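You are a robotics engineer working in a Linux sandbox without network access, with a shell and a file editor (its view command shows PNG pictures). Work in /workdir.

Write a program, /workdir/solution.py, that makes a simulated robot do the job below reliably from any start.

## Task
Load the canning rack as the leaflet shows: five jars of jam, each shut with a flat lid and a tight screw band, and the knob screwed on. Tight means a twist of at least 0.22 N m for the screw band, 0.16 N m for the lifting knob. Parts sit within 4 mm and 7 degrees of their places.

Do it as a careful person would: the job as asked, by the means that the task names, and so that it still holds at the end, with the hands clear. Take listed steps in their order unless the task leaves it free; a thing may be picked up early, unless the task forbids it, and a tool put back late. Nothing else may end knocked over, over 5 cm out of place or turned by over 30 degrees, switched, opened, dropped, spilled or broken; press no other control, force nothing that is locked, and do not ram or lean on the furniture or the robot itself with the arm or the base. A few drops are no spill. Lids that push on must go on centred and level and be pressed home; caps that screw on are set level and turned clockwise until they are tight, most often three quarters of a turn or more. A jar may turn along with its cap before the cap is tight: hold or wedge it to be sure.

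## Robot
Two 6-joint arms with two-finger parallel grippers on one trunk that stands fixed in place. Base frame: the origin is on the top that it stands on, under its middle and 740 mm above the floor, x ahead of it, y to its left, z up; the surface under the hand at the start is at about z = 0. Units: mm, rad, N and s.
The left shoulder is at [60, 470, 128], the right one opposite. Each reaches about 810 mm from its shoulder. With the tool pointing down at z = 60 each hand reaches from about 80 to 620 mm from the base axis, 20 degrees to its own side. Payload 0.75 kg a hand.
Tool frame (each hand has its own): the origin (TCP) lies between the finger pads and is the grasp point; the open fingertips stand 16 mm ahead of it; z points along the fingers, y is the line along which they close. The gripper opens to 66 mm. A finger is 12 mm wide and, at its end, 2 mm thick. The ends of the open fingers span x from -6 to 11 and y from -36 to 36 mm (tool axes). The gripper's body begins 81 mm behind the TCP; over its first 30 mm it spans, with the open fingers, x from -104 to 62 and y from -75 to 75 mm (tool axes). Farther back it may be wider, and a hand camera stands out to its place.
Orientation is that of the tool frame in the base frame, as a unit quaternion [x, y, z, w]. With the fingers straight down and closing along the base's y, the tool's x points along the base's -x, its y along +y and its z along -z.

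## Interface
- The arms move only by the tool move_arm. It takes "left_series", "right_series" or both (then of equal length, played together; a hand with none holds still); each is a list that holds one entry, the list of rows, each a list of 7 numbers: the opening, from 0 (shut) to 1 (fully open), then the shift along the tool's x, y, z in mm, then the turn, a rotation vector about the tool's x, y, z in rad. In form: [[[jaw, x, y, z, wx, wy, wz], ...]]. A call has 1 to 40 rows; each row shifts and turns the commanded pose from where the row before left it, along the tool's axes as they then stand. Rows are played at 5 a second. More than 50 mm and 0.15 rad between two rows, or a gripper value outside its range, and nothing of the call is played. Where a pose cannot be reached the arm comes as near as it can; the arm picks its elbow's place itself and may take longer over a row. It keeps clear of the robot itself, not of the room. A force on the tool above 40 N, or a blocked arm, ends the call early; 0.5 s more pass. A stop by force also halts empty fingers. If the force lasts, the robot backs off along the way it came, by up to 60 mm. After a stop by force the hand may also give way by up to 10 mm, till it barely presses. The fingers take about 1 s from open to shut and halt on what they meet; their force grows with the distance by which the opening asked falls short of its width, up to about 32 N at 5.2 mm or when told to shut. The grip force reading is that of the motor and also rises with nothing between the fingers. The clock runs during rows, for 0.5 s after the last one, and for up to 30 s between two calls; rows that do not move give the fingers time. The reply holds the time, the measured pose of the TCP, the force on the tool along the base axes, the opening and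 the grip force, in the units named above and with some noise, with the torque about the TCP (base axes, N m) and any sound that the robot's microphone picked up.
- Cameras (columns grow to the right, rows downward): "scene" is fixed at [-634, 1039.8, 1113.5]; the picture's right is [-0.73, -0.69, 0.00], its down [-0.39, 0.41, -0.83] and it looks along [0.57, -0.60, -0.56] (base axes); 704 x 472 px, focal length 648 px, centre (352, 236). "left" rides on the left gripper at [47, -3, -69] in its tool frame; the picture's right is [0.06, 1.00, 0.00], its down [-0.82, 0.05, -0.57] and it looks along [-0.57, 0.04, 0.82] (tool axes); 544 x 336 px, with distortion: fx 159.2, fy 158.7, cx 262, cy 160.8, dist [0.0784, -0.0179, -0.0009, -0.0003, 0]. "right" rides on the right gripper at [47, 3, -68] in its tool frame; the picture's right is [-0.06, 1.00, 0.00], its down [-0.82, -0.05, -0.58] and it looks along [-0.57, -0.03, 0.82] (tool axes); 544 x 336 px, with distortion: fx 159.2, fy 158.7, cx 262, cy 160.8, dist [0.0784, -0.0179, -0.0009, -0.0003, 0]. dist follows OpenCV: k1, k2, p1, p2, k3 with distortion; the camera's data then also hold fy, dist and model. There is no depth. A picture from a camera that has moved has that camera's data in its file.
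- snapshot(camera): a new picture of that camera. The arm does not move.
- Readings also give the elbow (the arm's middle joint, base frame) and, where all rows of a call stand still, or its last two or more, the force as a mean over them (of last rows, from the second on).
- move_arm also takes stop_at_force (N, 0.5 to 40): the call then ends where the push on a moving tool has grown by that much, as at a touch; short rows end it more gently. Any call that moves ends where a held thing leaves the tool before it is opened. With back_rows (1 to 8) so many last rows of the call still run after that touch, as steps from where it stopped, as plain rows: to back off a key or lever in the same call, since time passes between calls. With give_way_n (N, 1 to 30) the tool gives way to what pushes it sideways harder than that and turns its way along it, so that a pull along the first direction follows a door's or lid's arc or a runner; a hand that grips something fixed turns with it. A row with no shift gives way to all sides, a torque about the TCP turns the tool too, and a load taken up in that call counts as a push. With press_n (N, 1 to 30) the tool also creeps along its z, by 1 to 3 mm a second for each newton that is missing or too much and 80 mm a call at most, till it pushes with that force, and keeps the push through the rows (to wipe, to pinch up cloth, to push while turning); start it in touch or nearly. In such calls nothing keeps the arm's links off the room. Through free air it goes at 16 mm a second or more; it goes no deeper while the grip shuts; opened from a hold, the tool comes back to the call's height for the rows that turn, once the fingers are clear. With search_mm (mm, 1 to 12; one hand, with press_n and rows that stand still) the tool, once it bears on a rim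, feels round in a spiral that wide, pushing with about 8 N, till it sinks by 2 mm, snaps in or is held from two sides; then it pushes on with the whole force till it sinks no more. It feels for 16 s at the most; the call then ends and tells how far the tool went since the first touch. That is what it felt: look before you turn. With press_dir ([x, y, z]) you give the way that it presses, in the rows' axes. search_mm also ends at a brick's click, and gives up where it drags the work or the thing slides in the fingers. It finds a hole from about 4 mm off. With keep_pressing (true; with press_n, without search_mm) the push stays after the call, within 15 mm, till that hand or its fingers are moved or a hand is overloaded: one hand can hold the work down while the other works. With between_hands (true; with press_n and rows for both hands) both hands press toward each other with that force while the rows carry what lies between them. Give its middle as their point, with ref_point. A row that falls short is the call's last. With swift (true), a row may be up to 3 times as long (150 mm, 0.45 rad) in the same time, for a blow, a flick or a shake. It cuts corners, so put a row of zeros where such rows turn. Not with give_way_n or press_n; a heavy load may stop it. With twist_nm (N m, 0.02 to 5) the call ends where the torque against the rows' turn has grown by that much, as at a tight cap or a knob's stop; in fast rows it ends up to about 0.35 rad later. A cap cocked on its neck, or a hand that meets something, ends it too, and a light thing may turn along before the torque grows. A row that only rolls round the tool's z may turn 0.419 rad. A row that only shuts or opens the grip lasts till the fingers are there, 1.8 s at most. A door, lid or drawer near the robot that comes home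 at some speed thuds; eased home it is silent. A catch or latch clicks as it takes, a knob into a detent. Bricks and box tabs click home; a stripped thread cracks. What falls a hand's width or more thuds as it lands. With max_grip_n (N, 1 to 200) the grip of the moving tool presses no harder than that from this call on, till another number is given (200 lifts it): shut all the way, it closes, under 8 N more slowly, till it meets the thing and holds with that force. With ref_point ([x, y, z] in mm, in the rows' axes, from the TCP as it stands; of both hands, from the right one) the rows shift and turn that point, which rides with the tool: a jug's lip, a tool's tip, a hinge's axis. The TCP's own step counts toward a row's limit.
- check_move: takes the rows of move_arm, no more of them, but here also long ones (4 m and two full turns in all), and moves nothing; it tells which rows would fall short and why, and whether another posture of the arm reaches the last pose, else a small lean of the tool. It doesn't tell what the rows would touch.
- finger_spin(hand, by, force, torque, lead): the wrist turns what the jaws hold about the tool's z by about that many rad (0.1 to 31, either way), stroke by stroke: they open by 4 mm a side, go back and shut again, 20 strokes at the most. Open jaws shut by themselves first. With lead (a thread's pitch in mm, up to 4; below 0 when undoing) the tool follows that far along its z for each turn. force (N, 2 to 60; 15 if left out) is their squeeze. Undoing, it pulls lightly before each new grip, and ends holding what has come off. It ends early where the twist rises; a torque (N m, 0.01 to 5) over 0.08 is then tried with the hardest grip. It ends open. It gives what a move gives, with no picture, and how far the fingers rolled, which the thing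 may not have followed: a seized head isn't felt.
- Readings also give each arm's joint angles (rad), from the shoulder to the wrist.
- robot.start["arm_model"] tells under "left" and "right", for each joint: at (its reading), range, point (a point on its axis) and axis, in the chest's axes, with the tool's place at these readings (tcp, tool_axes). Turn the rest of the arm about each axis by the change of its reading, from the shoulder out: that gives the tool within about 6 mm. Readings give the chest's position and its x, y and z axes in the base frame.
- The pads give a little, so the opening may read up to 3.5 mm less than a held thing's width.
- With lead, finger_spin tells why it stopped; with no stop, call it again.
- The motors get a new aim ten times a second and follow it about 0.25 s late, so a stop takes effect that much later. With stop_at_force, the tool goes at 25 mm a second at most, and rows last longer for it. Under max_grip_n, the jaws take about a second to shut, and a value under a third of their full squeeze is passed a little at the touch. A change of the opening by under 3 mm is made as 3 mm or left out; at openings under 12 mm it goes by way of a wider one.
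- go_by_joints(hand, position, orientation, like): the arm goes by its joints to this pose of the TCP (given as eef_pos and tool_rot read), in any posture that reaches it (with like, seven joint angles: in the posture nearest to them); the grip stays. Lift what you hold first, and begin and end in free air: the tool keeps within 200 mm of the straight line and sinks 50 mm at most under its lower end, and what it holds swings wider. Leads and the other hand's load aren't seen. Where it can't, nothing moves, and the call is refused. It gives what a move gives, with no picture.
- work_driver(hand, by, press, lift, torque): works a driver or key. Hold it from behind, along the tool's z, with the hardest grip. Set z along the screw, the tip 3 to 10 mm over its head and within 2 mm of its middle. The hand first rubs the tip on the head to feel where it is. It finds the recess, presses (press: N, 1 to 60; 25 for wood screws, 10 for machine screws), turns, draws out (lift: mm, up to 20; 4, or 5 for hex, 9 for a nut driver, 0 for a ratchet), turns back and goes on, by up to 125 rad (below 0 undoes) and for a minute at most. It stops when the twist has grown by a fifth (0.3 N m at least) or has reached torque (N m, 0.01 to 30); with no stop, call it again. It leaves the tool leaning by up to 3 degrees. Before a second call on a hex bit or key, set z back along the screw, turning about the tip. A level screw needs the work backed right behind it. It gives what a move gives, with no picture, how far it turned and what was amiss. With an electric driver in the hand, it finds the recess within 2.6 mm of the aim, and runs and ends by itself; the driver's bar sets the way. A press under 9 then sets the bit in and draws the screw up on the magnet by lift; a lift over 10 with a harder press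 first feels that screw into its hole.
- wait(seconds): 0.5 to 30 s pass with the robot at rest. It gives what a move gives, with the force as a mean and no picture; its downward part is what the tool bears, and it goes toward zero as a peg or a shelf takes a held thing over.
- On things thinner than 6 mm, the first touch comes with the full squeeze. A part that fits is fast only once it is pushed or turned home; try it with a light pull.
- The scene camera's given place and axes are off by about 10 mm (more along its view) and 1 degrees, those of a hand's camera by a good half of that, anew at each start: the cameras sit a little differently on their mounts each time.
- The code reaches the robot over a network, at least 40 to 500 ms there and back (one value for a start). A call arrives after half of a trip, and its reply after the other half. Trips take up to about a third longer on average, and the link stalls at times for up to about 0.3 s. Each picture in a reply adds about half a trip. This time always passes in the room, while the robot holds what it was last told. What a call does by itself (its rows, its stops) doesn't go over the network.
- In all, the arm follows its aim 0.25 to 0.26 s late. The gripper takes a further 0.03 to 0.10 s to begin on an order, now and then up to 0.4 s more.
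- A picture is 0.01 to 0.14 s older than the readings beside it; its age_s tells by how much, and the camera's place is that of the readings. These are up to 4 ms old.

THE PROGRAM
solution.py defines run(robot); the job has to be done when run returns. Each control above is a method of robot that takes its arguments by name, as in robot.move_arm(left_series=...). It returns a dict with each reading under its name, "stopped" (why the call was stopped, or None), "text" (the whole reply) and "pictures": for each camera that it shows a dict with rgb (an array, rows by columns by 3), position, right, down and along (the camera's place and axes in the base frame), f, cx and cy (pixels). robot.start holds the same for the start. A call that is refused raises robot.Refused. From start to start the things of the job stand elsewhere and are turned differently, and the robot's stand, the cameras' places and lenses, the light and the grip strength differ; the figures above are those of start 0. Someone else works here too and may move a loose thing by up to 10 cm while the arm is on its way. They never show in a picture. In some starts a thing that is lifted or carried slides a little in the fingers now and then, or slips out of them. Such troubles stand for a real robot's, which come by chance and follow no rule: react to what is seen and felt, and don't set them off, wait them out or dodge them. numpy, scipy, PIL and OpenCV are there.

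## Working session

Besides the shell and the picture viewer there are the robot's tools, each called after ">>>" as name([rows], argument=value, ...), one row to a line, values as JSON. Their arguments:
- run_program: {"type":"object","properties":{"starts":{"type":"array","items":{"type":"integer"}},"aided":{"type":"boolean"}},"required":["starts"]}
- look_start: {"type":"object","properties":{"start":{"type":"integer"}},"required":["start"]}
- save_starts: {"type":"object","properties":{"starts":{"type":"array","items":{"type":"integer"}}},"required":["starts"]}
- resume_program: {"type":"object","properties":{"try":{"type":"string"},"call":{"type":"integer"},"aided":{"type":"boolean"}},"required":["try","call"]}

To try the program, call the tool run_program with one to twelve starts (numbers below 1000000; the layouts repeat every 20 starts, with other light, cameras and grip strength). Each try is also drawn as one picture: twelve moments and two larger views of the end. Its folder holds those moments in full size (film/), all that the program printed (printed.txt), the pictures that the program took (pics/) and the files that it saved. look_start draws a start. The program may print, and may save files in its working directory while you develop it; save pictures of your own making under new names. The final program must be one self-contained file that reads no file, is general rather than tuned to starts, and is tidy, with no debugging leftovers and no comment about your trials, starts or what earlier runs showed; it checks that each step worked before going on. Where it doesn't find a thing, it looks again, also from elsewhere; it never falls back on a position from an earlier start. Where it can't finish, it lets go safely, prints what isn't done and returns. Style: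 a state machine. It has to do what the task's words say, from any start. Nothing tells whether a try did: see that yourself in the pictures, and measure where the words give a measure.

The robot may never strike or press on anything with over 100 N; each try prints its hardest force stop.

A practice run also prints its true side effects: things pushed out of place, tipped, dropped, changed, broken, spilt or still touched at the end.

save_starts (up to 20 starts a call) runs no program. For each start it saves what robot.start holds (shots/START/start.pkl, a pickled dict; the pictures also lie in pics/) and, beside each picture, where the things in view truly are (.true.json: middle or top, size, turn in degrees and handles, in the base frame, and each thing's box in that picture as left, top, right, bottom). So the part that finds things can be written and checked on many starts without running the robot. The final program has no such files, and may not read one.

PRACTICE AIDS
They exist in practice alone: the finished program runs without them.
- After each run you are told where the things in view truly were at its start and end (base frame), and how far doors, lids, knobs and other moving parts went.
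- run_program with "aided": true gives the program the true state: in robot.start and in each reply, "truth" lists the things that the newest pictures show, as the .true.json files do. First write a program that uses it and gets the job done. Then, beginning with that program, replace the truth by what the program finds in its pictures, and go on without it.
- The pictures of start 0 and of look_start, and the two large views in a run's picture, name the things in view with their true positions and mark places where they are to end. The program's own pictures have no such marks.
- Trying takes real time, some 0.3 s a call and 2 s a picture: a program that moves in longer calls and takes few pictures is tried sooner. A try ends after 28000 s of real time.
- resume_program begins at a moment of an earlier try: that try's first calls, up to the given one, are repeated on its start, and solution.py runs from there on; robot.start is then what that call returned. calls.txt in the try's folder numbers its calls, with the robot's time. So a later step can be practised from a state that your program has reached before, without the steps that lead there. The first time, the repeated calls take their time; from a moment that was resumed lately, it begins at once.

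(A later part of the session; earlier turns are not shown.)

```bash
cd /workdir/dev; cat p6_job.py
```

```text
# ---------------------------------------------------------------- the job

SLOT_RADIUS, RING_TOP, POST_TOP, POST_WIDTH = 70.0, 31.0, 100.0, 11.0
THREAD_LEAD, BAND_TRAVEL = 4.0, 5.0
TIP = np.array([2.6, 0.0, 16.0])
CLEAR = 145.0
EMPTY, JARRED, LIDDED, BANDED, SEATED, TIGHT = range(6)

# Its arm; how far below its top the fingertips go; the grip in N; how far its top rests above the rim
# (or the post's tip) that takes it; and the length of the fit.
Handling = namedtuple("Handling", "side depth grip rest entry")
HANDLING = {JAR: Handling("right", 24.0, 200, 0.0, 25.0), LID: Handling("left", 3.5, 12, 2.5, 3.0),
            BAND: Handling("left", 11.0, 15, 9.5, 9.0), KNOB: Handling("right", 11.0, 200, 22.0, 4.0)}
STRETCH = {"left": ((70, 20), (640, 580)), "right": ((40, -540), (640, -60))}
OUTLOOKS = {"left": [(230, 150, 0), (370, 170, 0), (370, 330, 0), (230, 330, 0), (380, 450, 0), (240, 240, -1.5), (300, 400, 1.4)],
            "right": [(180, -250, 0), (340, -280, 0), (420, -330, 0), (260, -400, 0), (330, -180, 0), (200, -280, 1.8), (340, -380, -1.2)]}
PARK = {"left": (240, 380, 230), "right": (240, -380, 230)}
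WORK_SPOT, FRONT_RING = np.array([208.0, -36.0]), -0.41
NUDGES = [(0, 0), (0, 0), (1.5, 0), (-1.5, 0), (0, 1.5), (0, -1.5)]


def holding_jar(jar, way):
    """The tool's pose that pinches a jar's body, coming in low from the side that way points to."""
    return reaching(hand_axes(way + np.pi, np.pi / 2 - 0.42), [2.6, 0, 11], [*jar[:2, 3], 44])


def turning_band(jar, way):
    """The tool's pose that pinches a jar's band, leaning away from the hand that holds the jar."""
    return reaching(hand_axes(way + 0.08, 0.47), [2.6, 0, 13], [*jar[:2, 3], 69])


class Slot:
    """A wire ring of the rack, or its post: how far it is loaded, and where each arm has seen its rim."""

    def __init__(self, place):
        self.place, self.stage, self.rims = place, EMPTY, {}


class Job:
    """The state machine: each state is a method that returns the next one."""

    def __init__(self, robot):
        self.hands = {side: Hand(robot, side) for side in ("left", "right")}
        self.left, self.right = self.hands.values()
        self.slots = [Slot(SLOT_RADIUS * level(np.pi / 2 + i * 2 * np.pi / 5) + JAR.top * UP) for i in range(5)]
        self.post = Slot(POST_TOP * UP)
        self.loose = {kind: [] for kind in HANDLING}
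        self.stands = []
        self.rack = self.kind = self.slot = self.thing = self.lean = self.taken = None
        self.resume = self.fit_cameras
        self.troubles = Counter()

    # ---- where things are

    @property
    def hand(self):
        return self.hands[HANDLING[self.kind].side]

    def other(self, hand):
        return self.left if hand is self.right else self.right

    def rim(self, slot, hand):
        """The pose of the rim of the slot's jar, or of the post's tip, as this hand knows it."""
        return slot.rims.get(hand.side, slot.rims.get("right", frame(origin=apply(self.rack, slot.place))))

    def note(self, kind, view):
        """Updates the list of loose things of a kind from a view."""
        found = [f for f in find_things(kind, view, *STRETCH[HANDLING[kind].side]) if apart(f[0], self.rack) > PLATE_RADIUS]
        for pose, quality in found:
            quality -= np.linalg.norm(view.eye - pose[:3, 3]) / 1500
            near = [t for t in self.loose[kind] if apart(t[0], pose) < 0.8 * kind.width]
            if all(quality > q for _, q in near):
                self.forget(kind, pose)
                self.loose[kind].append((pose, quality))
        return [pose for pose, _ in found]

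    def forget(self, kind, pose):
        self.loose[kind] = [t for t in self.loose[kind] if apart(t[0], pose) >= 0.8 * kind.width]

    def see_rack(self, view):
        """The rack's pose in a view, or None."""
        rack, count = track_rack(view, self.rack, (4, 4, 1.5, 0.006, 0.006, 0.03))
        spots = len(dark_spots(view, (-65, -65), (65, 65), rack))
        print('    rack', count, spots, difference(rack, self.rack))  #dbg
        if count >= max(15, 0.6 * spots):
            return rack
        return search_rack(view, self.rack[:2, 3] - 110, self.rack[:2, 3] + 110)

    def follow_rack(self, view, exact):
        """Takes over where a view shows the rack: exactly, or only if it was moved. Tells whether it shows."""
        rack = self.see_rack(view)
        if rack is None:
            return False
        rack = frame(rot(UP * heading_of(rack[:3, 0])), rack[:3, 3] * [1, 1, 0])
        moved = max(np.linalg.norm(apply(rack, s.place) - apply(self.rack, s.place)) for s in self.slots) > 6
        if moved:
            print('    RACK MOVED', difference(rack, self.rack))  #dbg
            for slot in self.slots:
                slot.rims = {side: rack @ inv(self.rack) @ rim for side, rim in slot.rims.items()}
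        if moved or exact:
            self.rack = rack
        return True

    def neighbours_show(self, hand, view):
        """Tells whether a view shows one of the other jars where it is known to be."""
        for slot in self.slots:
            if slot is not self.slot and slot.stage > EMPTY:
                kind = (JAR, LID, BAND)[min(slot.stage, BANDED) - 1]
                top = raised(self.rim(slot, hand), HANDLING[kind].rest - BAND_TRAVEL * (slot.stage > BANDED))
                seen, quality = fit_thing(kind, [view], top, [1.5, 1.5, 1, 0.01, 0.01])
                if quality > 0.6 and apart(seen, top) < 3.5:
                    return True
        return False

    # ---- how the hands get there

    def clearance(self, pose, width, own):
        """How far the gripper at this pose keeps from all but the thing at own."""
        posts = [(0, 0, 52, 70), (0, 0, 40, 900), (*self.rack[:2, 3], PLATE_RADIUS + 3, PLATE_TOP)]
        others = [(self.rim(self.post, self.right), 6, 0) if self.post.stage == EMPTY else (self.rim(self.post, self.right), 16, 22)]
        others += [(self.rim(s, self.right), 33, RING_TOP - JAR.top) for s in self.slots]
        others += [(self.rim(s, self.right), 29, 9.5 if s.stage == BANDED else 4.5) for s in self.slots if s.stage > EMPTY]
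        others += [(p, kind.width / 2, 2) for kind, things in self.loose.items() for p, _ in things]
        others += [(p, 16, -3) for p in self.stands]
        posts += [(*p[:2, 3], radius, p[2, 3] + more) for p, radius, more in others if apart(p, own) > 25]
        points, posts = apply(pose, gripper_points(width)), np.array(posts)
        gaps = np.maximum(np.linalg.norm(points[:, None, :2] - posts[:, :2], axis=2) - posts[:, 2], points[:, 2:] - posts[:, 3])
        behind = max(own[0, 3] + 45, 405) + 0.4 * points[:, 2] - points[:, 0]  # the leaflet leans behind the things
        return min(gaps.min(), behind.min())

    def best_heading(self, hand, pose_at, own, span=3.0):
        """The heading near the arm's own bearing at which the tool's pose is reachable and clear; or None."""
        bearing, best, least = hand.bearing(own[:3, 3]), None, np.inf
        for turn in sorted(np.arange(-span, span + 0.01, 0.2), key=abs):
            if 3 * abs(turn) >= least:
                break
            pose = pose_at(bearing + turn)
            if hand.posture(pose) is None or hand.posture(raised(pose, 25)) is None:
                continue
            gap = self.clearance(pose, FULL_OPENING, own)
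            cost = 3 * abs(turn) + 2 * max(0.0, 12 - gap)
            if gap > 0 and cost < least:
                best, least = bearing + turn, cost
        return best

    def best_lean(self, hand, kind, top):
        """The least lean, and its heading, with which the hand takes or sets a thing whose top is there."""
        for lean in np.arange(0, 0.5, 0.08):
            heading = self.best_heading(hand, lambda a: self.grasp(kind, top, a, lean), top, 0.6 if lean else 3.0)
            if heading is not None:
                return lean, heading
        raise Trouble(f"the {hand.side} arm can't reach {np.round(top[:3, 3])}")

    def free_sweep(self, hand, own, height):
        """The first heading and the angle of the longest clockwise stroke that the upright hand can make there."""
        headings = hand.bearing(own[:3, 3]) + np.arange(2.8, -2.81, -0.2)
        poses = [frame(hand_axes(a), [*own[:2, 3], height]) for a in headings]
        free = [hand.posture(pose) is not None and self.clearance(pose, FULL_OPENING, own) > 5 for pose in poses]
        strokes = [(i, n) for n in range(17, 4, -1) for i in sorted(range(len(free) - n), key=lambda i: abs(i + n / 2 - 14))
                   if all(free[i:i + n + 1])]
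        if not strokes:
            raise Trouble(f"the {hand.side} hand has no room to turn at {np.round(own[:2, 3])}")
        return headings[strokes[0][0]], 0.2 * strokes[0][1]

    def best_hands(self, jar):
        """The hand that holds a jar and the side that it comes from, with the most room for both hands."""
        outward, options = heading_of(jar[:3, 3] - self.rack[:3, 3]), []
        for holder, sign in ((self.left, 1), (self.right, -1)):
            for way in sign * np.arange(0.4, 2.7, 0.1):
                if abs(wrap(way - outward)) > 1.0:
                    continue
                hold, turn, turner = holding_jar(jar, way), turning_band(jar, way), self.other(holder)
                back = shifted(hold, 25 * level(way))
                postures = [holder.posture(pose, -1) for pose in (hold, back, raised(back, 110))]
                if any(q is None or q[4] > -0.2 for q in postures) or any(turner.posture(raised(turn, up)) is None for up in (0, 65)):
                    continue
                gaps = [self.clearance(pose, FULL_OPENING, jar) for pose in (hold, back, turn)]
                options.append((np.minimum(gaps, 18).min() + 0.05 * np.minimum(gaps, 25).sum() - 3 * abs(abs(way) - 1.5), holder.side, way))
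        if not options or max(options)[0] < -1:
            raise Trouble("the hands have no room at a jar")
        print('    hands', max(options))  #dbg
        return self.hands[max(options)[1]], max(options)[2]

    @staticmethod
    def grasp(kind, thing, heading, lean):
        """The tool's pose that takes the thing."""
        axes = swing(UP, thing[:3, 2]) @ hand_axes(heading, lean)
        return reaching(axes, TIP, thing[:3, 3] - HANDLING[kind].depth * thing[:3, 2])

    def setting(self, hand, seat, heading):
        """The tool's pose that puts what it holds at the seat."""
        axes = hand_axes(heading, self.lean)
        return reaching(swing(axes @ hand.held[:3, 2], UP) @ axes, hand.held[:3, 3], seat[:3, 3])

    def park(self, hand):
        pose = frame(hand_axes(0), PARK[hand.side])
        if hand.q[4] < 0:
            hand.swing_to(hand.posture(pose))
        elif apart(hand.pose, pose) > 20:
            hand.fly(pose, CLEAR)

    def withdraw(self, hand):
        """Opens the hand and takes it out, back along its fingers and then up."""
        if hand.pose[2, 3] < CLEAR - 12:
            hand.let_go()
            if hand.q[4] < 0:
                back = shifted(hand.pose, -25 * unit(hand.pose[:3, 2] * [1, 1, 0]))
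                hand.move(back, raised(back, 155 - back[2, 3]))
            else:
                hand.move(shifted(hand.pose, -22 * hand.pose[:3, 2]), hand.above(hand.pose, CLEAR), step=[12, 30])

    def look_at(self, hand, kind, top, lean, heading, spread):
        """Measures a thing in the rack from above, if need be from several sides; None if it doesn't show."""
        for turn, height in ((0, 45), (0.5, 60), (-0.5, 60)):
            pose = hand.within_reach(frame(hand_axes(heading + turn, lean), top[:3, 3] + height * UP))
            if pose is None or self.clearance(pose, FULL_OPENING, top) < 3:
                continue
            hand.fly(pose, CLEAR)
            view = hand.look()
            seen, quality = fit_thing(kind, [view], top, spread)
            print('    look', kind.name, seen[:3, 3].round(1), difference(seen, top)[:5], '%.2f' % quality)  #dbg
            if quality > 0.6 and face_share(kind, view, seen) > 0.3:
                return seen
        return None

    # ---- states: getting ready

    def fit_cameras(self):
        """Finds where each camera sits on its hand."""
        for hand in (self.right, self.left):
            views = [hand.look()]
            for width in (40, 20, 55, 30):
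                hand.set_jaw(width)
                views.append(hand.look())
                mount = find_mount(views[-3:], hand.nominal) if len(views) >= 3 else None
                if mount is not None:
                    break
            hand.set_jaw(FULL_OPENING)
            if mount is None:
                raise Trouble(f"the {hand.side} camera doesn't show its fingers")
            hand.mount = mount
        self.resume = self.fit_arms
        return self.resume

    def fit_arms(self):
        """Finds the errors of the joint readings, by looking at the rack from several sides with each hand."""
        sightings = []
        for hand in (self.left, self.right):
            self.park(self.other(hand))
            place, count = None, 0
            if sightings:
                place = (self.left.forward(sightings[-1][1])[0] @ sightings[-1][2])[:3, 3]
            for turn, back, height, lean in ((0, 130, 230, 0.15), (0.7, 70, 170, 0.3), (-0.7, 70, 170, 0.3), (0, 30, 200, 0.4),
                                             (0, 150, 150, 0), (0.4, 110, 240, 0.2), (-0.4, 110, 240, 0.2), (0, 190, 260, 0.3)):
                aim = np.array([330.0, -40, 0]) if place is None else place
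                heading = hand.bearing(aim) + turn
                pose = hand.within_reach(frame(hand_axes(heading, lean), aim * [1, 1, 0] - back * level(heading) + height * UP))
                if pose is None or np.hypot(*pose[:2, 3]) < 190 or count >= 5:
                    continue
                hand.fly(pose, CLEAR)
                view = hand.look()
                rack = search_rack(view, (120, -220), (540, 140))
                if rack is not None and track_rack(view, rack)[1] >= 70:
                    sightings.append((hand, hand.q.copy(), inv(view.tool) @ rack))
                    place, count = rack[:3, 3], count + 1
            if count < 3:
                raise Trouble(f"the {hand.side} hand doesn't see the rack")
        self.rack, worst = find_offsets([self.left, self.right], sightings)
        print("    offsets", np.degrees([self.left.offsets, self.right.offsets]).ravel(), worst, len(sightings), self.rack[:3, 3])  #dbg
        if worst > 2.5:
            self.left.offsets, self.right.offsets = np.zeros((2, 6))
            raise Trouble("the sightings of the rack don't agree")
        self.resume = self.fetch_rack
        return self.resume

    def rack_spot(self, views):
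        """The bare place on the table that lies nearest to where both arms work best."""
        bare = False
        for view in views:
            wood, seen, points = view.plan(view.colours["wood"], (40, -260), (540, 180), 0.0, 2.0)
            bare = bare | (seen & (wood > 0.5))
        bare |= np.linalg.norm(points[..., :2] - self.rack[:2, 3], axis=2) < PLATE_RADIUS + 6
        bare = ndimage.binary_closing(np.pad(bare, 2, "edge"), iterations=2)[2:-2, 2:-2]
        room = 2.0 * ndimage.distance_transform_edt(np.pad(bare, 1))[1:-1, 1:-1]
        off = np.linalg.norm((points[..., :2] - WORK_SPOT) * [1.5, 1], axis=2)
        cost = off + 1.5 * np.maximum(114 - room, 0) + 30 * np.maximum(PLATE_RADIUS + 4 - room, 0)
        best = np.unravel_index(np.argmin(cost), cost.shape)
        print("    spot", points[best], room[best])  #dbg
        if room[best] < PLATE_RADIUS or off[best] > 70:
            raise Trouble("there is no bare place for the rack")
        return points[best]

    def fetch_rack(self):
        """Carries the empty rack by its post to where both arms reach all of it."""
        hand, views = self.right, []
        for x, y, heading in ((200, -40, 1.3), (200, -160, 0.9), (190, -100, 0)):
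            hand.fly(frame(hand_axes(heading), (x, y, 250)), CLEAR)
            views.append(hand.look())
            self.note(JAR, views[-1])
        self.follow_rack(views[-1], True)
        spot = self.rack_spot(views)
        heading = hand.bearing(self.rack[:3, 3])

        def hold(lean):
            return reaching(hand_axes(heading, lean), TIP, apply(self.rack, 62 * UP))

        lean = next((v for v in (0, 0.1, 0.2, 0.3, 0.4) if hand.posture(raised(hold(v), 35)) is not None), 0.4)
        hand.jaw = 45 / FULL_OPENING
        hand.fly(hand.above(shifted(hold(lean), -25 * level(heading)), CLEAR), CLEAR)
        before = self.rack
        if not self.follow_rack(hand.look(), True) or apart(self.rack, before) > 15:
            raise Trouble("the rack isn't where it was")
        hand.move(raised(hold(lean), 25), hold(lean), step=20)
        hand.settle_at(hold(lean), within=1.2)
        hand.grip(POST_WIDTH)
        self.taken = taken = hand.pose
        turn = min((wrap(FRONT_RING - heading_of(self.rack[:3, :3] @ s.place)) for s in self.slots), key=abs)
        goal = nudged(self.rack, np.r_[spot - self.rack[:3, 3], 0, 0, turn])
        put = goal @ inv(self.rack) @ taken
        hand.settle_at(raised(taken, 22), within=4)
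        hand.move(raised(put, 22), step=15)
        hand.settle_at(raised(put, 10), within=2)
        hand.move(raised(put, -1), step=4, free=False)
        print('    down', difference(hand.pose, put), turn)  #dbg
        self.rack = hand.pose @ inv(taken) @ self.rack
        self.withdraw(hand)
        hand.move(shifted(hand.pose, -40 * level(heading) + 25 * UP))
        if not self.follow_rack(hand.look(), True) or np.linalg.norm(difference(self.rack, goal) * [1, 1, 0, 0, 0, 100]) > 12:
            raise Trouble("the rack isn't where it was to go")
        self.resume = self.plan
        return self.resume

    # ---- states: loading

    def plan(self):
        """Picks the next step, in the leaflet's order."""
        stage = min(slot.stage for slot in self.slots)
        if stage == TIGHT:
            self.kind, self.slot = KNOB, self.post
            if self.post.stage > EMPTY:
                return self.screw_knob if self.post.stage < TIGHT else self.finish
        else:
            self.kind = (JAR, LID, BAND)[min(stage, LIDDED)]
            shoulder = self.hand.shoulder
            self.slot = max((s for s in self.slots if s.stage == stage), key=lambda s: np.linalg.norm(apply(self.rack, s.place) - shoulder))
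            if stage >= BANDED:
                return self.run_down if stage == BANDED else self.tighten
        self.park(self.other(self.hand))
        if self.kind is LID and "left" not in self.slot.rims:
            return self.sight_rims
        self.lean = self.best_lean(self.hand, self.kind, raised(self.rim(self.slot, self.hand), HANDLING[self.kind].rest))[0]
        return self.find

    def sight_rims(self):
        """Measures the rims of the open jars with the hand that will shut them."""
        hand = self.left
        for slot in self.slots:
            if "left" not in slot.rims:
                guess = self.rim(slot, hand)
                seen = self.look_at(hand, JAR, guess, *self.best_lean(hand, LID, guess), [2.5, 2.5, 1.5, 0.01, 0.01])
                if seen is None:
                    raise Trouble("a jar's rim doesn't show")
                slot.rims["left"] = upright(seen)
        return self.plan

    def find(self):
        """Finds a loose thing of the kind and looks at it from above."""
        kind, hand = self.kind, self.hand
        hand.jaw = 1.0
        outlooks = list(OUTLOOKS[hand.side])
        for _ in range(25):
            if not self.loose[kind]:
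                if not outlooks:
                    break
                x, y, heading = outlooks.pop(0)
                hand.fly(frame(hand_axes(heading), (x, y, 230)), CLEAR)
                view = hand.look()
                for other in HANDLING:
                    if HANDLING[other].side == hand.side:
                        self.note(other, view)
                continue
            guess = max(self.loose[kind], key=lambda t: min(t[1], 0.7) - apart(t[0], self.rack) / 3000)[0]
            heading = self.best_heading(hand, lambda a: self.grasp(kind, guess, a, self.lean), guess)
            self.forget(kind, guess)
            print('    guess', guess[:3, 3], guess[:3, 2], heading)  #dbg
            if heading is None:
                continue
            hand.fly(hand.above(frame(hand_axes(heading, self.lean), guess[:3, 3]), max(CLEAR, guess[2, 3] + 95)), CLEAR)
            near = [pose for pose in self.note(kind, hand.look()) if apart(pose, guess) < 25]
            if near:
                self.thing = near[0]
                return self.pick
        raise Trouble(f"no loose {kind.name} is to be seen within reach")

    def pick(self):
        kind, hand, how = self.kind, self.hand, HANDLING[self.kind]
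        self.forget(kind, self.thing)
        heading = self.best_heading(hand, lambda a: self.grasp(kind, self.thing, a, self.lean), self.thing)
        if heading is None:
            raise Trouble(f"the {kind.name} can't be reached")
        for _ in range(3):
            guess = self.thing
            hand.move(hand.above(shifted(self.grasp(kind, guess, heading, self.lean), (how.depth + 28) * guess[:3, 2] * [1, 1, 0]), guess[2, 3] + 44))
            view = hand.look()
            self.thing, quality = fit_thing(kind, [view], guess, [2.5, 2.5, 2.5, 0.07, 0.07])
            print('    near', self.thing[:3, 3].round(1), self.thing[:3, 2], '%.2f %.2f' % (quality, face_share(kind, view, self.thing)), self.lean)  #dbg
            if quality < 0.6 or face_share(kind, view, self.thing) < 0.3:
                self.note(kind, view)
                raise Trouble(f"the {kind.name} isn't where it was seen")
            if angle(self.thing[:3, 2], UP) < 0.085:
                self.thing = upright(self.thing)
            if apart(self.thing, guess) < 4 and angle(self.thing[:3, 2], guess[:3, 2]) < 0.08:
                break
        pose, axis = self.grasp(kind, self.thing, heading, self.lean), self.thing[:3, 2]
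        hand.move(shifted(pose, (how.depth + 8) * axis), pose, step=[20, 10])
        if np.linalg.norm(difference(hand.pose, pose)[:3]) > 1.2:
            hand.move(pose)
        print('    at', difference(hand.pose, pose))  #dbg
        hand.grip(kind.width, how.grip)
        self.taken = hand.pose
        hand.kind, hand.held = kind, inv(hand.pose) @ self.thing
        hand.held[1, 3] = 0
        if kind is LID:
            self.stands.append(self.thing)
        hand.move(shifted(pose, 15 * axis), hand.above(pose, pose[2, 3] + 50), step=[10, 25])
        hand.check_hold(hand.look())
        return self.place

    def place(self):
        kind, hand, slot, how = self.kind, self.hand, self.slot, HANDLING[self.kind]
        height = CLEAR + 30 * (kind is JAR or kind is KNOB)
        for _ in range(3):
            seat = raised(self.rim(slot, hand), how.rest)
            heading = self.best_heading(hand, lambda a: self.setting(hand, seat, a), seat)
            if heading is None:
                raise Trouble(f"the {kind.name}'s place can't be reached")
            hand.fly(hand.above(self.setting(hand, seat, heading), height), height)
            view = hand.look()
            hand.check_hold(view)
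            if not self.follow_rack(view, hand is self.right) and (kind is JAR or not self.neighbours_show(hand, view)):
                raise Trouble("the rack doesn't show")
            if apart(self.rim(slot, hand), seat) < 8:
                break
        for nudge in NUDGES:
            pose = self.setting(hand, shifted(self.rim(slot, hand), [*nudge, how.rest]), heading)
            left = hand.lower(pose, how.entry)
            if not hand.holds():
                raise Trouble(f"the {kind.name} slipped out of the fingers")
            if left < 3.0:
                self.withdraw(hand)
                return self.inspect
            hand.move(raised(pose, how.entry + 20), step=10)
            hand.check_hold(hand.look())
        raise Trouble(f"the {kind.name} doesn't go into its place")

    def inspect(self):
        """Checks that the thing sits in its place."""
        kind, hand, slot = self.kind, self.hand, self.slot
        seat = raised(self.rim(slot, hand), HANDLING[kind].rest)
        view = hand.look()
        seen, quality = fit_thing(kind, [view], seat, [2.5, 2.5, 0.5, 0.01, 0.01] if kind is LID else [2.5, 2.5, 2.5, 0.05, 0.05])
        print('    placed', seen[:3, 3].round(1), difference(seen, seat)[:5], '%.2f %.2f' % (quality, face_share(kind, view, seen)))  #dbg
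        if kind is JAR and quality > 0.6:
            slot.rims["right"] = frame(origin=[*seen[:2, 3], JAR.top])
        slot.stage += 1
        return self.plan

    # ---- states: screwing

    def run_down(self):
        """Turns a band down its thread until the jar turns along."""
        hand, slot = self.right, self.slot
        self.park(self.left)
        guess = raised(self.rim(slot, hand), HANDLING[BAND].rest)
        heading, sweep = self.free_sweep(hand, guess, guess[2, 3])
        top = self.look_at(hand, BAND, guess, 0, heading, [2.5, 2.5, 2.5, 0.03, 0.03])
        if top is None:
            raise Trouble("a band doesn't show")
        print('    sweep', heading - hand.bearing(top[:3, 3]), sweep)  #dbg
        strokes = int(np.ceil(9.4 / sweep))
        for stroke in range(strokes):
            sunk = min(BAND_TRAVEL, stroke * sweep * THREAD_LEAD / (2 * np.pi))
            hand.settle_at(frame(hand_axes(heading), [*top[:2, 3], guess[2, 3] + 8 - sunk]), within=1.5, step=12)
            hand.grip(BAND.width)
            was = hand.pose  #dbg
            turned = hand.play(hand.bear(9) + hand.roll(sweep))
            print('    stroke', turned, hand.width, '%.2f' % hand.twist, hand.pose[:3, 3] - was[:3, 3])  #dbg
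            hand.let_go()
            if not turned:
                raise Trouble("the hand was stopped while it turned a band")
            if stroke < strokes - 1:
                hand.play(hand.roll(-sweep))
        hand.move(raised(hand.pose, 36), step=15)
        seen, quality = fit_thing(BAND, [hand.look()], raised(top, -BAND_TRAVEL), [2.5, 2.5, 2.5, 0.03, 0.03])
        print('    after', seen[:3, 3].round(1), difference(seen, top)[:5], '%.2f' % quality)  #dbg
        if quality > 0.6:
            change = (seen[:3, 3] - slot.rims.get("right", seen)[:3, 3]) * [1, 1, 0]
            slot.rims = {side: shifted(rim, change) for side, rim in slot.rims.items()}
        hand.rise(CLEAR)
        slot.stage = SEATED
        return self.plan

    def tighten(self):
        """One hand holds the jar while the other twists its band tight."""
        slot = self.slot
        holder, way = self.best_hands(self.rim(slot, self.right))
        turner = self.other(holder)
        self.park(turner)
        if holder.q[4] > 0:
            self.park(holder)
        hold = holding_jar(self.rim(slot, holder), way)
        back = shifted(hold, 25 * level(way))
        holder.jaw = turner.jaw = 1.0
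        holder.swing_to(holder.posture(raised(back, 110), -1))
        holder.move(raised(back, 15))
        holder.settle_at(back, within=1.5)
        holder.look()  #dbg
        holder.move(hold, step=10)
        print('    holder', difference(holder.pose, hold))  #dbg
        holder.grip(JAR.width)
        holder.play(holder.bear(0))
        print('    holder', holder.width, difference(holder.pose, hold))  #dbg
        guess = raised(self.rim(slot, turner), HANDLING[BAND].rest - BAND_TRAVEL)
        turner.fly(raised(turning_band(guess, way), 65), CLEAR)
        top, quality = fit_thing(BAND, [turner.look()], guess, [2.5, 2.5, 1.5, 0.02, 0.02])
        print('    band', difference(top, guess)[:5], '%.2f' % quality)  #dbg
        pose = turning_band(top if quality > 0.55 else guess, way)
        turner.move(raised(pose, 18))
        turner.settle_at(pose, within=1.5, step=8)
        turner.grip(BAND.width)
        start, twists = turner.pose, [turner.twist]
        while len(twists) < 12 and twists[-1] < 0.45 and turner.play(turner.roll(0.025, 0.015)):
            twists.append(turner.twist)
        print('    twists', np.array(twists), difference(turner.pose, start), turner.reply[turner.side + '_moment'], turner.width)  #dbg
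        self.withdraw(turner)
        self.park(turner)
        self.withdraw(holder)
        slot.stage = TIGHT if twists[-1] >= 0.45 else BANDED
        if slot.stage != TIGHT:
            raise Trouble("a band didn't come tight")
        return self.plan

    def screw_knob(self):
        return None

    # ---- states: the end

    def finish(self):
        for hand in self.hands.values():
            self.park(hand)

    def recover(self, trouble):
        """Gets both hands free after a step that did not work; the step is then tried anew."""
        print('    TROUBLE', trouble)  #dbg
        step = (self.resume.__name__, sum(slot.stage for slot in self.slots), self.post.stage)
        self.troubles[step] += 1
        for hand in sorted(self.hands.values(), key=lambda h: h.q[4] < 0):
            hand.play(hand.still(1))
            if hand.holds():
                hand.fly(hand.above(self.taken, CLEAR + 30), CLEAR + 30)
                hand.lower(self.taken, 0)
            self.withdraw(hand)
            hand.jaw, hand.kind = 1.0, None
            if hand.q[4] < 0:
                self.park(self.other(hand))
                self.park(hand)
        return self.resume if self.troubles[step] < 4 else None
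```

```bash
cd /workdir/dev; cat p3_view.py p4_things.py
```

```text
# ---------------------------------------------------------------- pictures

# A finger's outline in the tool frame, with y counted from the inner face: far edge, tip, near edge.
FINGER = np.array([[[-2.28, 0, 15.85], [-26.96, 6.89, -52.07]],
                   [[-2.28, 0, 15.85], [7.48, 0, 15.87]],
                   [[7.48, 1.78, 15.87], [17.83, 24.64, -35.95]]])


def blur(image, sigma):
    return cv2.GaussianBlur(image, (0, 0), sigma)


def sample(image, uv):
    """The image's values at pixel places."""
    flat = np.asarray(uv, np.float32).reshape(-1, 2)
    padded = np.resize(flat, (-(-max(len(flat), 1) // 256), 256, 2))
    values = cv2.remap(image, padded, None, cv2.INTER_LINEAR, borderMode=cv2.BORDER_REPLICATE)
    return values.reshape(-1, *image.shape[2:])[:len(flat)].reshape(uv.shape[:-1] + image.shape[2:])


def fit(residual, x, spread, scale=0.5, rounds=4):
    """Robust Gauss-Newton for residuals in pixels; x is drawn toward 0 with the given spread."""
    x, spread = np.array(x, float), np.asarray(spread, float)
    for _ in range(rounds):
        r = residual(x)
        slopes = np.stack([(residual(x + e * 1e-3) - r) * 1e3 for e in np.diag(spread)], 1)
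        weighted = slopes.T / (scale ** 2 + r ** 2)
        x -= spread * np.linalg.solve(weighted @ slopes + np.eye(len(x)), weighted @ r + x / spread)
    return x


def steepest(profiles, steps, reach):
    """Where each profile (sampled every half pixel) rises most within reach, and by how much."""
    rise = profiles[:, 4:] - profiles[:, :-4]
    places = steps[2:-2]
    best = np.where(np.abs(places) <= reach, rise * (1 - 0.3 * (places / reach) ** 2), -np.inf).argmax(1)
    near = np.clip(best[:, None] + np.arange(-3, 4), 0, len(places) - 1)
    weights = np.maximum(np.take_along_axis(rise, near, 1), 0) ** 3 + 1e-12
    return (weights * places[near]).sum(1) / weights.sum(1), rise[np.arange(len(rise)), best]


def across(uv, normals, reach):
    """Pixel places along each normal, and their distances."""
    steps = np.arange(-np.ceil(reach) - 2.5, np.ceil(reach) + 2.6, 0.5)
    return uv[:, None] + steps[:, None] * normals[:, None], steps


def camera_pose(picture):
    axes = np.array([picture["right"], picture["down"], picture["along"]]).T
    return frame(rot(rotvec(axes)), picture["position"])


class View:
    """A picture of a hand's camera, with the tool's pose and the camera's place on the tool."""

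    def __init__(self, picture, tool, mount, width):
        self.rgb = blur(picture["rgb"].astype(np.float32), 0.5)
        self.grey = self.rgb.mean(2)
        self.size = np.array(self.grey.shape[::-1])
        self.focal = np.array([picture["f"], picture.get("fy", picture["f"])])
        self.centre = np.array([picture["cx"], picture["cy"]]) - 0.5
        self.dist = picture.get("dist", np.zeros(5))
        self.tool, self.mount, self.width = tool, mount, width
        self.free = self.beside_fingers()

    @property
    def pose(self):
        return self.tool @ self.mount

    @property
    def eye(self):
        return self.pose[:3, 3]

    @cached_property
    def colours(self):
        """For each colour of the job, 1 at the pixels that have it."""
        red, green, blue = np.log(blur(self.rgb, 0.7) + 3).transpose(2, 0, 1)
        red, blue = red - green, blue - green
        wood = (red > 0.0) & (red < 0.6) & (blue < -0.14) & (red + blue > -0.25)
        teal = (red < -0.13) & (red + blue < -0.1) & (blue > -0.16)
        dark = self.grey < 0.58 * np.percentile(self.grey[self.free > 0], 40)
        masks = {"jam": (red > 0.3) & (red + blue > 0.27),
                 "steel": (red + blue > -0.07) & (red < 0.22) & (blue > -0.14) & (self.grey > 50),
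                 "gold": (blue < -0.16) & (red + blue < -0.16),
                 "black": dark & (red + blue > -0.1) & (red < 0.3),
                 "wood": wood, "teal": teal, "table": wood | teal}
        return {name: blur(mask.astype(np.float32), 0.7) for name, mask in masks.items()}

    def pixels(self, local):
        """Pixel places of points in the camera's frame."""
        k1, k2, p1, p2 = self.dist[:4]
        depth = np.maximum(local[..., 2], 1.0)
        x, y = local[..., 0] / depth, local[..., 1] / depth
        r2 = np.minimum(x * x + y * y, 3.6)
        gain = 1 + r2 * (k1 + r2 * k2)
        return np.stack([x * gain + 2 * p1 * x * y + p2 * (r2 + 2 * x * x),
                         y * gain + p1 * (r2 + 2 * y * y) + 2 * p2 * x * y], -1) * self.focal + self.centre

    def project(self, points, pose=None):
        """Pixel places of points in the base frame, or in the frame of the given pose."""
        return self.pixels(apply(inv(self.pose) if pose is None else inv(self.pose) @ pose, points))

    def rays(self, uv):
        local = np.concatenate([(uv - self.centre) / self.focal, np.ones(uv.shape[:-1] + (1,))], -1)
        for _ in range(8):
            local[..., :2] += 0.9 * (uv - self.pixels(local)) / self.focal
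        return unit(local @ self.pose[:3, :3].T)

    def on_plane(self, uv, height, pose=np.eye(4)):
        """Where the pixels' rays meet the plane at this height, in the frame of the pose."""
        eye, rays = apply(inv(pose), self.eye), self.rays(uv) @ pose[:3, :3]
        return eye + rays * ((height - eye[2]) / np.minimum(rays[..., 2:], -1e-3))

    def beside_fingers(self):
        """1 for the pixels that show neither the fingers nor the picture's border."""
        free = np.zeros(self.grey.shape, np.uint8)
        free[3:-3, 3:-3] = 1
        shares = np.linspace(0, 1.15, 12)[:, None]
        far, _, near = FINGER[:, :1] + shares * (FINGER[:, 1:] - FINGER[:, :1])
        for side in (1, -1):
            outline = (np.vstack([far[::-1], FINGER[1, 1:], near]) + [0, self.width / 2, 0]) * [1, side, 1]
            uv = self.project(outline, self.tool)
            edge = self.centre[0] + side * 900
            uv = np.vstack([uv, [[edge, uv[-1, 1] - 25], [edge, 900], [uv[0, 0], 900]]])
            cv2.fillPoly(free, [uv.round().astype(np.int32)], 0)
        return cv2.erode(free, np.ones((5, 5), np.uint8)).astype(np.float32)

    def hide(self, pose, radius, height):
        """Leaves out the pixels that a round thing with its top at this pose covers."""
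        circle = radius * np.array([level(a) for a in np.linspace(0, 2 * np.pi, 24)])
        uv = self.project(np.vstack([circle, circle - height * UP]), pose)
        cv2.fillConvexPoly(self.free, cv2.convexHull(uv.round().astype(np.int32)), 0.0)

    def shows(self, uv):
        return sample(self.free, uv) > 0.9

    def plan(self, image, low, high, height, cell, pose=None):
        """The image as seen from above on a level plane: values, visibility and the cells' places."""
        x, y = np.meshgrid(np.arange(low[0], high[0], cell), np.arange(low[1], high[1], cell), indexing="ij")
        points = np.stack([x, y, np.full(x.shape, float(height))], -1)
        uv = self.project(points, pose)
        return sample(image, uv), self.shows(uv), points


def find_mount(views, nominal):
    """The camera's true place on the tool, from the outlines of the fingers; None if they don't fit."""
    shares = [np.linspace(0.08, 0.92, 24), np.linspace(0.25, 0.75, 4), np.linspace(0.08, 0.85, 24)]
    line = np.vstack([a + t[:, None] * (b - a) for (a, b), t in zip(FINGER, shares)])
    ahead = np.vstack([np.tile(unit(b - a), (len(t), 1)) for (a, b), t in zip(FINGER, shares)])
    outward = np.r_[np.full(24, -1.0), np.ones(28)]
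    spread = np.array([6, 6, 10, 0.01, 0.01, 0.01])

    def mount(x):
        return nominal @ frame(rot(x[3:]), x[:3])

    def outline(view, x):
        points = np.stack([line, line + ahead]) + [0, view.width / 2, 0]
        uv, beyond = view.pixels(apply(inv(mount(x)), np.concatenate([points, points * [1, -1, 1]], 1)))
        return uv, unit(beyond - uv)[:, ::-1] * [1, -1] * np.r_[outward, -outward][:, None]

    def contrast(x, gap):
        total = 0.0
        for view, soft in zip(views, softened):
            uv, normals = outline(view, x)
            total += np.clip(sample(soft, uv + gap * normals) - sample(soft, uv - gap * normals), -0.3, 0.6).mean()
        return total

    def misfit(x):
        return np.concatenate([((outline(view, x)[0] - uv) * normals).sum(1)[ok] for view, uv, normals, ok in edges])

    softened = [np.log(blur(view.grey, 1.5) + 5) for view in views]
    draws, x = np.random.default_rng(0), np.zeros(6)
    for count, width, gap in ((500, 0.85, 8), (300, 0.3, 5), (200, 0.1, 3)):
        x = max([x, *(x + draws.normal(size=(count, 6)) * spread * width)], key=lambda v: contrast(v, gap))
    for reach in (8, 5, 3, 2.5):
        edges = []
        for view in views:
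            uv, normals = outline(view, x)
            places, steps = across(uv, normals, reach)
            profiles = sample(view.grey, places)
            rough = steepest(np.log(profiles + 10), steps, reach)[0]
            uv = uv + rough[:, None] * normals
            places, steps = across(uv, normals, 1.5)
            offsets, rise = steepest(sample(view.grey, places), steps, 1.5)
            inside = ((uv > 3) & (uv < view.size - 4)).all(1)
            edges.append((view, uv + offsets[:, None] * normals, normals, inside & (rise > 8)))
        x = fit(misfit, x, spread, 0.4)
    return mount(x) if (np.abs(misfit(x)) < 0.6).sum() > 50 * len(views) else None


# ---------------------------------------------------------------- the rack

PLATE_RADIUS, PLATE_TOP, HOLE_PITCH = 101.0, 6.0, 12.0
HOLES = np.array([HOLE_PITCH * (k + 4 / 3) * level(2 * np.pi * i / count) + PLATE_TOP * UP
                  for k, count in enumerate((8, 14, 20, 27, 33, 39, 46)) for i in range(count)])
HOLE_TREE = cKDTree(HOLES)


def dark_spots(view, low, high, pose=None):
    """Pixel places of the hole-sized dark spots at the height of the rack's plate."""
    shade, seen, points = view.plan(np.log(view.grey + 5), low, high, PLATE_TOP, 0.75, pose)
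    spots = blur(shade, 4.0) - blur(shade, 1.7)
    i, j = np.nonzero(((spots == ndimage.maximum_filter(spots, 9)) & (spots > 0.09) & seen)[2:-2, 2:-2])
    i, j = i + 2, j + 2
    top, before, after = spots[i, j], np.stack([spots[i - 1, j], spots[i, j - 1]]), np.stack([spots[i + 1, j], spots[i, j + 1]])
    places = points[i, j]
    places[:, :2] += (0.375 * (after - before) / (2 * top - after - before + 1e-9)).T
    return view.project(places, pose)


def match_holes(view, uv, rack, spread, gates=(3.5, 2.0, 1.2)):
    """Fits the rack's pose to the dark spots; gives it and the number of holes that match."""
    x = np.zeros(6)
    for gate in gates:
        gaps, which = HOLE_TREE.query(view.on_plane(uv, PLATE_TOP, nudged(rack, x)))
        near = gaps < gate
        if near.sum() < 8:
            return rack, 0
        x = fit(lambda v: (view.project(HOLES[which[near]], nudged(rack, v)) - uv[near]).ravel(), x, spread, gate / 4, 3)
    rack = nudged(rack, x)
    return rack, int((HOLE_TREE.query(view.on_plane(uv, PLATE_TOP, rack))[0] < 0.9).sum())


def search_rack(view, low, high):
    """The rack's pose from the pattern of its holes, looked for in a stretch of the top; or None."""
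    uv = dark_spots(view, np.subtract(low, PLATE_RADIUS), np.add(high, PLATE_RADIUS))
    red, green, blue = sample(blur(view.rgb, 3), uv).T
    uv = uv[(red < 1.35 * blue) & (green < 1.25 * red)]
    if len(uv) < 40:
        return None
    spots = view.on_plane(uv, PLATE_TOP)[:, :2]
    tree = cKDTree(spots)
    regular = (np.abs(tree.query(spots, 5)[0][:, 1:] - 13) < 4.5).sum(1) >= 3
    if regular.sum() < 25:
        return None
    middle = spots[regular][np.argmax(cKDTree(spots[regular]).query_ball_point(spots[regular], 70, return_length=True))]
    for _ in range(4):
        middle = spots[regular & (np.linalg.norm(spots - middle, axis=1) < 110)].mean(0)
    near = np.linalg.norm(spots - middle, axis=1) < 135
    uv, spots = uv[near], spots[near]
    centres = middle + np.stack(np.meshgrid(*[np.arange(-50, 50.1, 1.25)] * 2), -1).reshape(-1, 2)
    rounds = np.linalg.norm(spots - centres[:, None], axis=2) / HOLE_PITCH
    scales = np.arange(0.92, 1.081, 0.02)
    scores = np.array([(np.cos(2 * np.pi * (rounds * s - 4 / 3)) * (rounds * s < 7.9)).sum(1) for s in scales])
    scores[scores < ndimage.maximum_filter(scores.reshape(-1, 81, 81), 3).reshape(scores.shape)] = 0
    spread = np.array([15, 15, 15, 0.06, 0.06, 0.06])
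    best, most = None, 39
    for s, c in zip(*np.unravel_index(np.argsort(-scores, axis=None)[:4], scores.shape)):
        start = frame(origin=view.eye + scales[s] * (np.r_[centres[c], 0] - view.eye))

        def off_circle(x):
            radii = np.hypot(*view.on_plane(uv, PLATE_TOP, nudged(start, x))[:, :2].T) / HOLE_PITCH - 4 / 3
            return HOLE_PITCH * (radii - np.clip(np.round(radii), 0, 6))

        rack = nudged(start, fit(off_circle, np.zeros(6), spread, 1.0, 6))
        places = view.on_plane(uv, PLATE_TOP, rack)
        turns = [rot(UP * a) for a in np.radians(np.arange(0, 360, 0.75))]
        turn = max(turns, key=lambda t: np.exp(-HOLE_TREE.query(places @ t)[0] ** 2 / 4).sum())
        rack, count = match_holes(view, uv, rack @ frame(turn), spread)
        if count > most:
            best, most = rack, count
        if count > 0.7 * len(uv):
            break
    return None if best is None else track_rack(view, best)[0]


def track_rack(view, rack, spread=(6, 6, 6, 0.03, 0.03, 0.03)):
    """The rack's pose near a known one, and the number of holes that bear it out."""
    uv = dark_spots(view, (-102, -102), (102, 102), rack)
    return match_holes(view, uv, rack, spread)

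# ---------------------------------------------------------------- jars, lids, bands and the knob

RADIAL = np.array([level(a) for a in np.linspace(0, 2 * np.pi, 72, endpoint=False)])
OPPONENT = np.array([[0.17, 1.0, 0.35], [0.17, -1.0, 0.35], [0.17, 0.0, -0.7]])
MAT_TOP = 8.0


class Kind:
    """A round thing. Its pose has the origin in the middle of its top and z up its axis.

    Each ring of its outline is (radius, height, side, inner, tint). Side 1 is the arc toward the
    camera and -1 the far one; an inner ring is seen against what lies inside it; tint is 1 where the
    kind's colour is on the thing's own side of the ring and -1 where it is on the other.
    """

    def __init__(self, name, width, height, top, slant, colour, face, rings):
        self.name, self.width, self.height, self.top, self.slant = name, width, height, top, slant
        self.colour, self.face, self.rings = colour, face, np.array(rings, float)

    def outline(self, view, pose):
        """Points of the outline that the view shows, their pixels, the way into the thing and their tints."""
        eye = apply(inv(pose), view.eye)
        radius, height, side, inner, _ = self.rings.T[:, :, None]
        points = radius[..., None] * RADIAL + height[..., None] * UP
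        sight = unit(eye - points)
        shown = (sight * RADIAL).sum(2) * side > 0.03
        for k in np.flatnonzero(inner):
            passing = points + sight * ((height[k] - height) / sight[..., 2])[..., None]
            blocked = (inner > 0) & (np.hypot(passing[..., 0], passing[..., 1]) > radius[k] - 0.3)
            blocked[k] = False
            shown &= ~blocked
        ring, place = np.nonzero(shown)
        points, inward = points[shown], RADIAL[place] * (2 * inner[ring] - 1)
        uv = view.project(points, pose)
        normals = unit(view.project(points + np.cross(UP, inward), pose) - uv)[:, ::-1] * [1, -1]
        normals *= np.sign(((view.project(points + inward, pose) - uv) * normals).sum(1))[:, None]
        clear = view.shows(uv - 3 * normals) & view.shows(uv)
        return points[clear], uv[clear], normals[clear], self.rings[ring[clear], 4]


JAR = Kind("jar", 55, 66, 72, 0.17, "jam", (0, 17), [(21.5, -8.9, -1, 1, -1), (20.9, 0, 1, 1, -1), (24.4, 0.2, -1, 0, 0)])
LID = Kind("lid", 50, 5, 19, 0.05, "steel", (0, 23), [(25.05, 0, -1, 0, 1), (25.1, -0.5, 1, 0, 1)])
BAND = Kind("band", 57, 15, 21, 0.15, "gold", (21, 28), [(28.6, -0.5, -1, 0, 1), (20.5, -0.5, 1, 1, 1), (28.1, -15.8, 1, 0, 1)])
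KNOB = Kind("knob", 32, 26, 30, 0.05, "black", (0, 14), [(15.7, -2.2, -1, 0, 1), (15.7, -13.6, 1, 0, 1)])


def colour_edges(view, uv, normals, reach):
    """Where the colour first leaves the background's, along each normal; and whether it does so clearly."""
    for span, softness in ((reach, 12.0), (1.0, 1e3)):
        places, steps = across(uv, normals, span)
        colours = sample(view.rgb, places) @ OPPONENT
        gap = np.linalg.norm(colours - colours[:, :3].mean(1, keepdims=True), axis=2)
        offsets, rise = steepest(gap * softness / (gap + softness), steps, span)
        uv = uv + offsets[:, None] * normals
    return uv, rise > 3.0


def search_outline(kind, views, guess, spread):
    """The nudge of the guess, out of many random ones, that lays the outline on the strongest edges."""
    draws, middle, scatter = np.random.default_rng(0), np.zeros(6), np.diag(spread ** 2)
    for gap in (4.0, 3.0, 2.5, 2.0, 1.5):
        tries = draws.multivariate_normal(middle, scatter, 250)
        turns = Rotation.from_rotvec(tries[:, 3:]).as_matrix() @ guess[:3, :3]
        scores = -0.004 * ((tries / spread) ** 2).sum(1)
        for view in views:
            points, _, normals, tints = kind.outline(view, nudged(guess, middle))
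            uv = view.project(points @ turns.transpose(0, 2, 1) + (guess[:3, 3] + tries[:, :3])[:, None])
            within, without = uv + gap * normals, uv - gap * normals
            contrast = np.linalg.norm((sample(view.rgb, within) - sample(view.rgb, without)) @ OPPONENT, axis=2)
            colour = view.colours[kind.colour]
            marks = contrast / (contrast + 20) + 0.5 * tints * (sample(colour, within) - sample(colour, without))
            scores += marks.sum(1) / max(len(points), 20) / len(views)
        best = tries[np.argsort(-scores)[:20]]
        middle, scatter = best.mean(0), 1.5 * np.cov(best.T) + np.diag((0.04 * spread) ** 2)
    return middle


def fit_thing(kind, views, guess, spread, search=True):
    """The pose near the guess that fits the outline in these views, and the share of the outline that bears it out."""
    spread = np.r_[spread, 1e-6]
    x = search_outline(kind, views, guess, spread) if search else np.zeros(6)

    def misfit(x):
        pose = nudged(guess, x)
        return np.concatenate([((view.project(points, pose) - uv) * normals).sum(1) for view, points, uv, normals in edges])

    for reach in (3, 2, 1.5):
        edges, count = [], 0
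        for view in views:
            points, uv, normals, _ = kind.outline(view, nudged(guess, x))
            uv, clear = colour_edges(view, uv, normals, reach)
            edges.append((view, points[clear], uv[clear], normals[clear]))
            count += len(points)
        if count < 25:
            return guess, 0.0
        x = fit(misfit, x, spread, 0.25 * reach, 3)
    return nudged(guess, x), float((np.abs(misfit(x)) < 0.7).sum() / max(count, 45))


def disc(inside, outside, cell):
    steps = np.arange(-np.ceil(outside / cell), np.ceil(outside / cell) + 1) * cell
    radii = np.hypot(*np.meshgrid(steps, steps))
    kernel = ((radii >= inside) & (radii <= outside)).astype(np.float32)
    return kernel / kernel.sum()


def likely_places(kind, view, low, high, height):
    """Places at this height where a patch of the kind's colour and size shows, the best first."""
    colour, seen, points = view.plan(view.colours[kind.colour], np.subtract(low, 40), np.add(high, 40), height, 2.0)
    seen = (seen & (np.linalg.norm((points - view.eye)[..., :2], axis=2) < 1.7 * (view.eye[2] - height))).astype(np.float32)

    def share(inside, outside):
        kernel = disc(inside, outside, 2.0)
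        shown = cv2.filter2D(seen, -1, kernel, borderType=cv2.BORDER_CONSTANT)
        return cv2.filter2D(colour * seen, -1, kernel, borderType=cv2.BORDER_CONSTANT) / (shown + 0.02), shown

    inside, outside = kind.face
    score, shown = share(inside, outside)
    score = score - 0.8 * share(outside + 5, outside + 10)[0] - (share(0, inside - 7)[0] if inside else 0)
    score = blur(np.where(shown > 0.7, score, 0), 1.0)
    peaks = (score == ndimage.maximum_filter(score, 11)) & (score > 0.3)
    places = points[peaks][np.argsort(-score[peaks])]
    return [p for p in places if (p[:2] > low).all() and (p[:2] < high).all()][:12]


def share_of(view, colour, pose, radii):
    """How much of these circles round the pose's origin has the colour, of what the view shows of them."""
    uv = view.project(RADIAL * np.reshape(radii, (-1, 1, 1)), pose).reshape(-1, 2)
    shown = view.shows(uv)
    return float(sample(view.colours[colour], uv)[shown].sum() / max(shown.sum(), 1))


def face_share(kind, view, pose):
    inside, outside = kind.face
    return share_of(view, kind.colour, pose, np.linspace(inside + 1.5, outside - 3, 3))


def find_things(kind, view, low, high):
    """The things of a kind that the view shows standing in a stretch of the table: (pose, quality) each."""
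    found = []
    for place in likely_places(kind, view, low, high, kind.top):
        if any(np.linalg.norm(pose[:3, 3] - place) < 0.6 * kind.width for pose, _ in found):
            continue
        pose, quality = fit_thing(kind, [view], frame(origin=place), [4, 4, 3, kind.slant, kind.slant])
        clear = share_of(view, "table", frame(origin=pose[:3, 3]), kind.width / 2 + np.array([10, 18]))
        if quality > 0.6 and abs(pose[2, 3] - kind.top) < 14 and face_share(kind, view, pose) > 0.4 and clear > 0.35:
            found.append((pose, quality))
    return found
```

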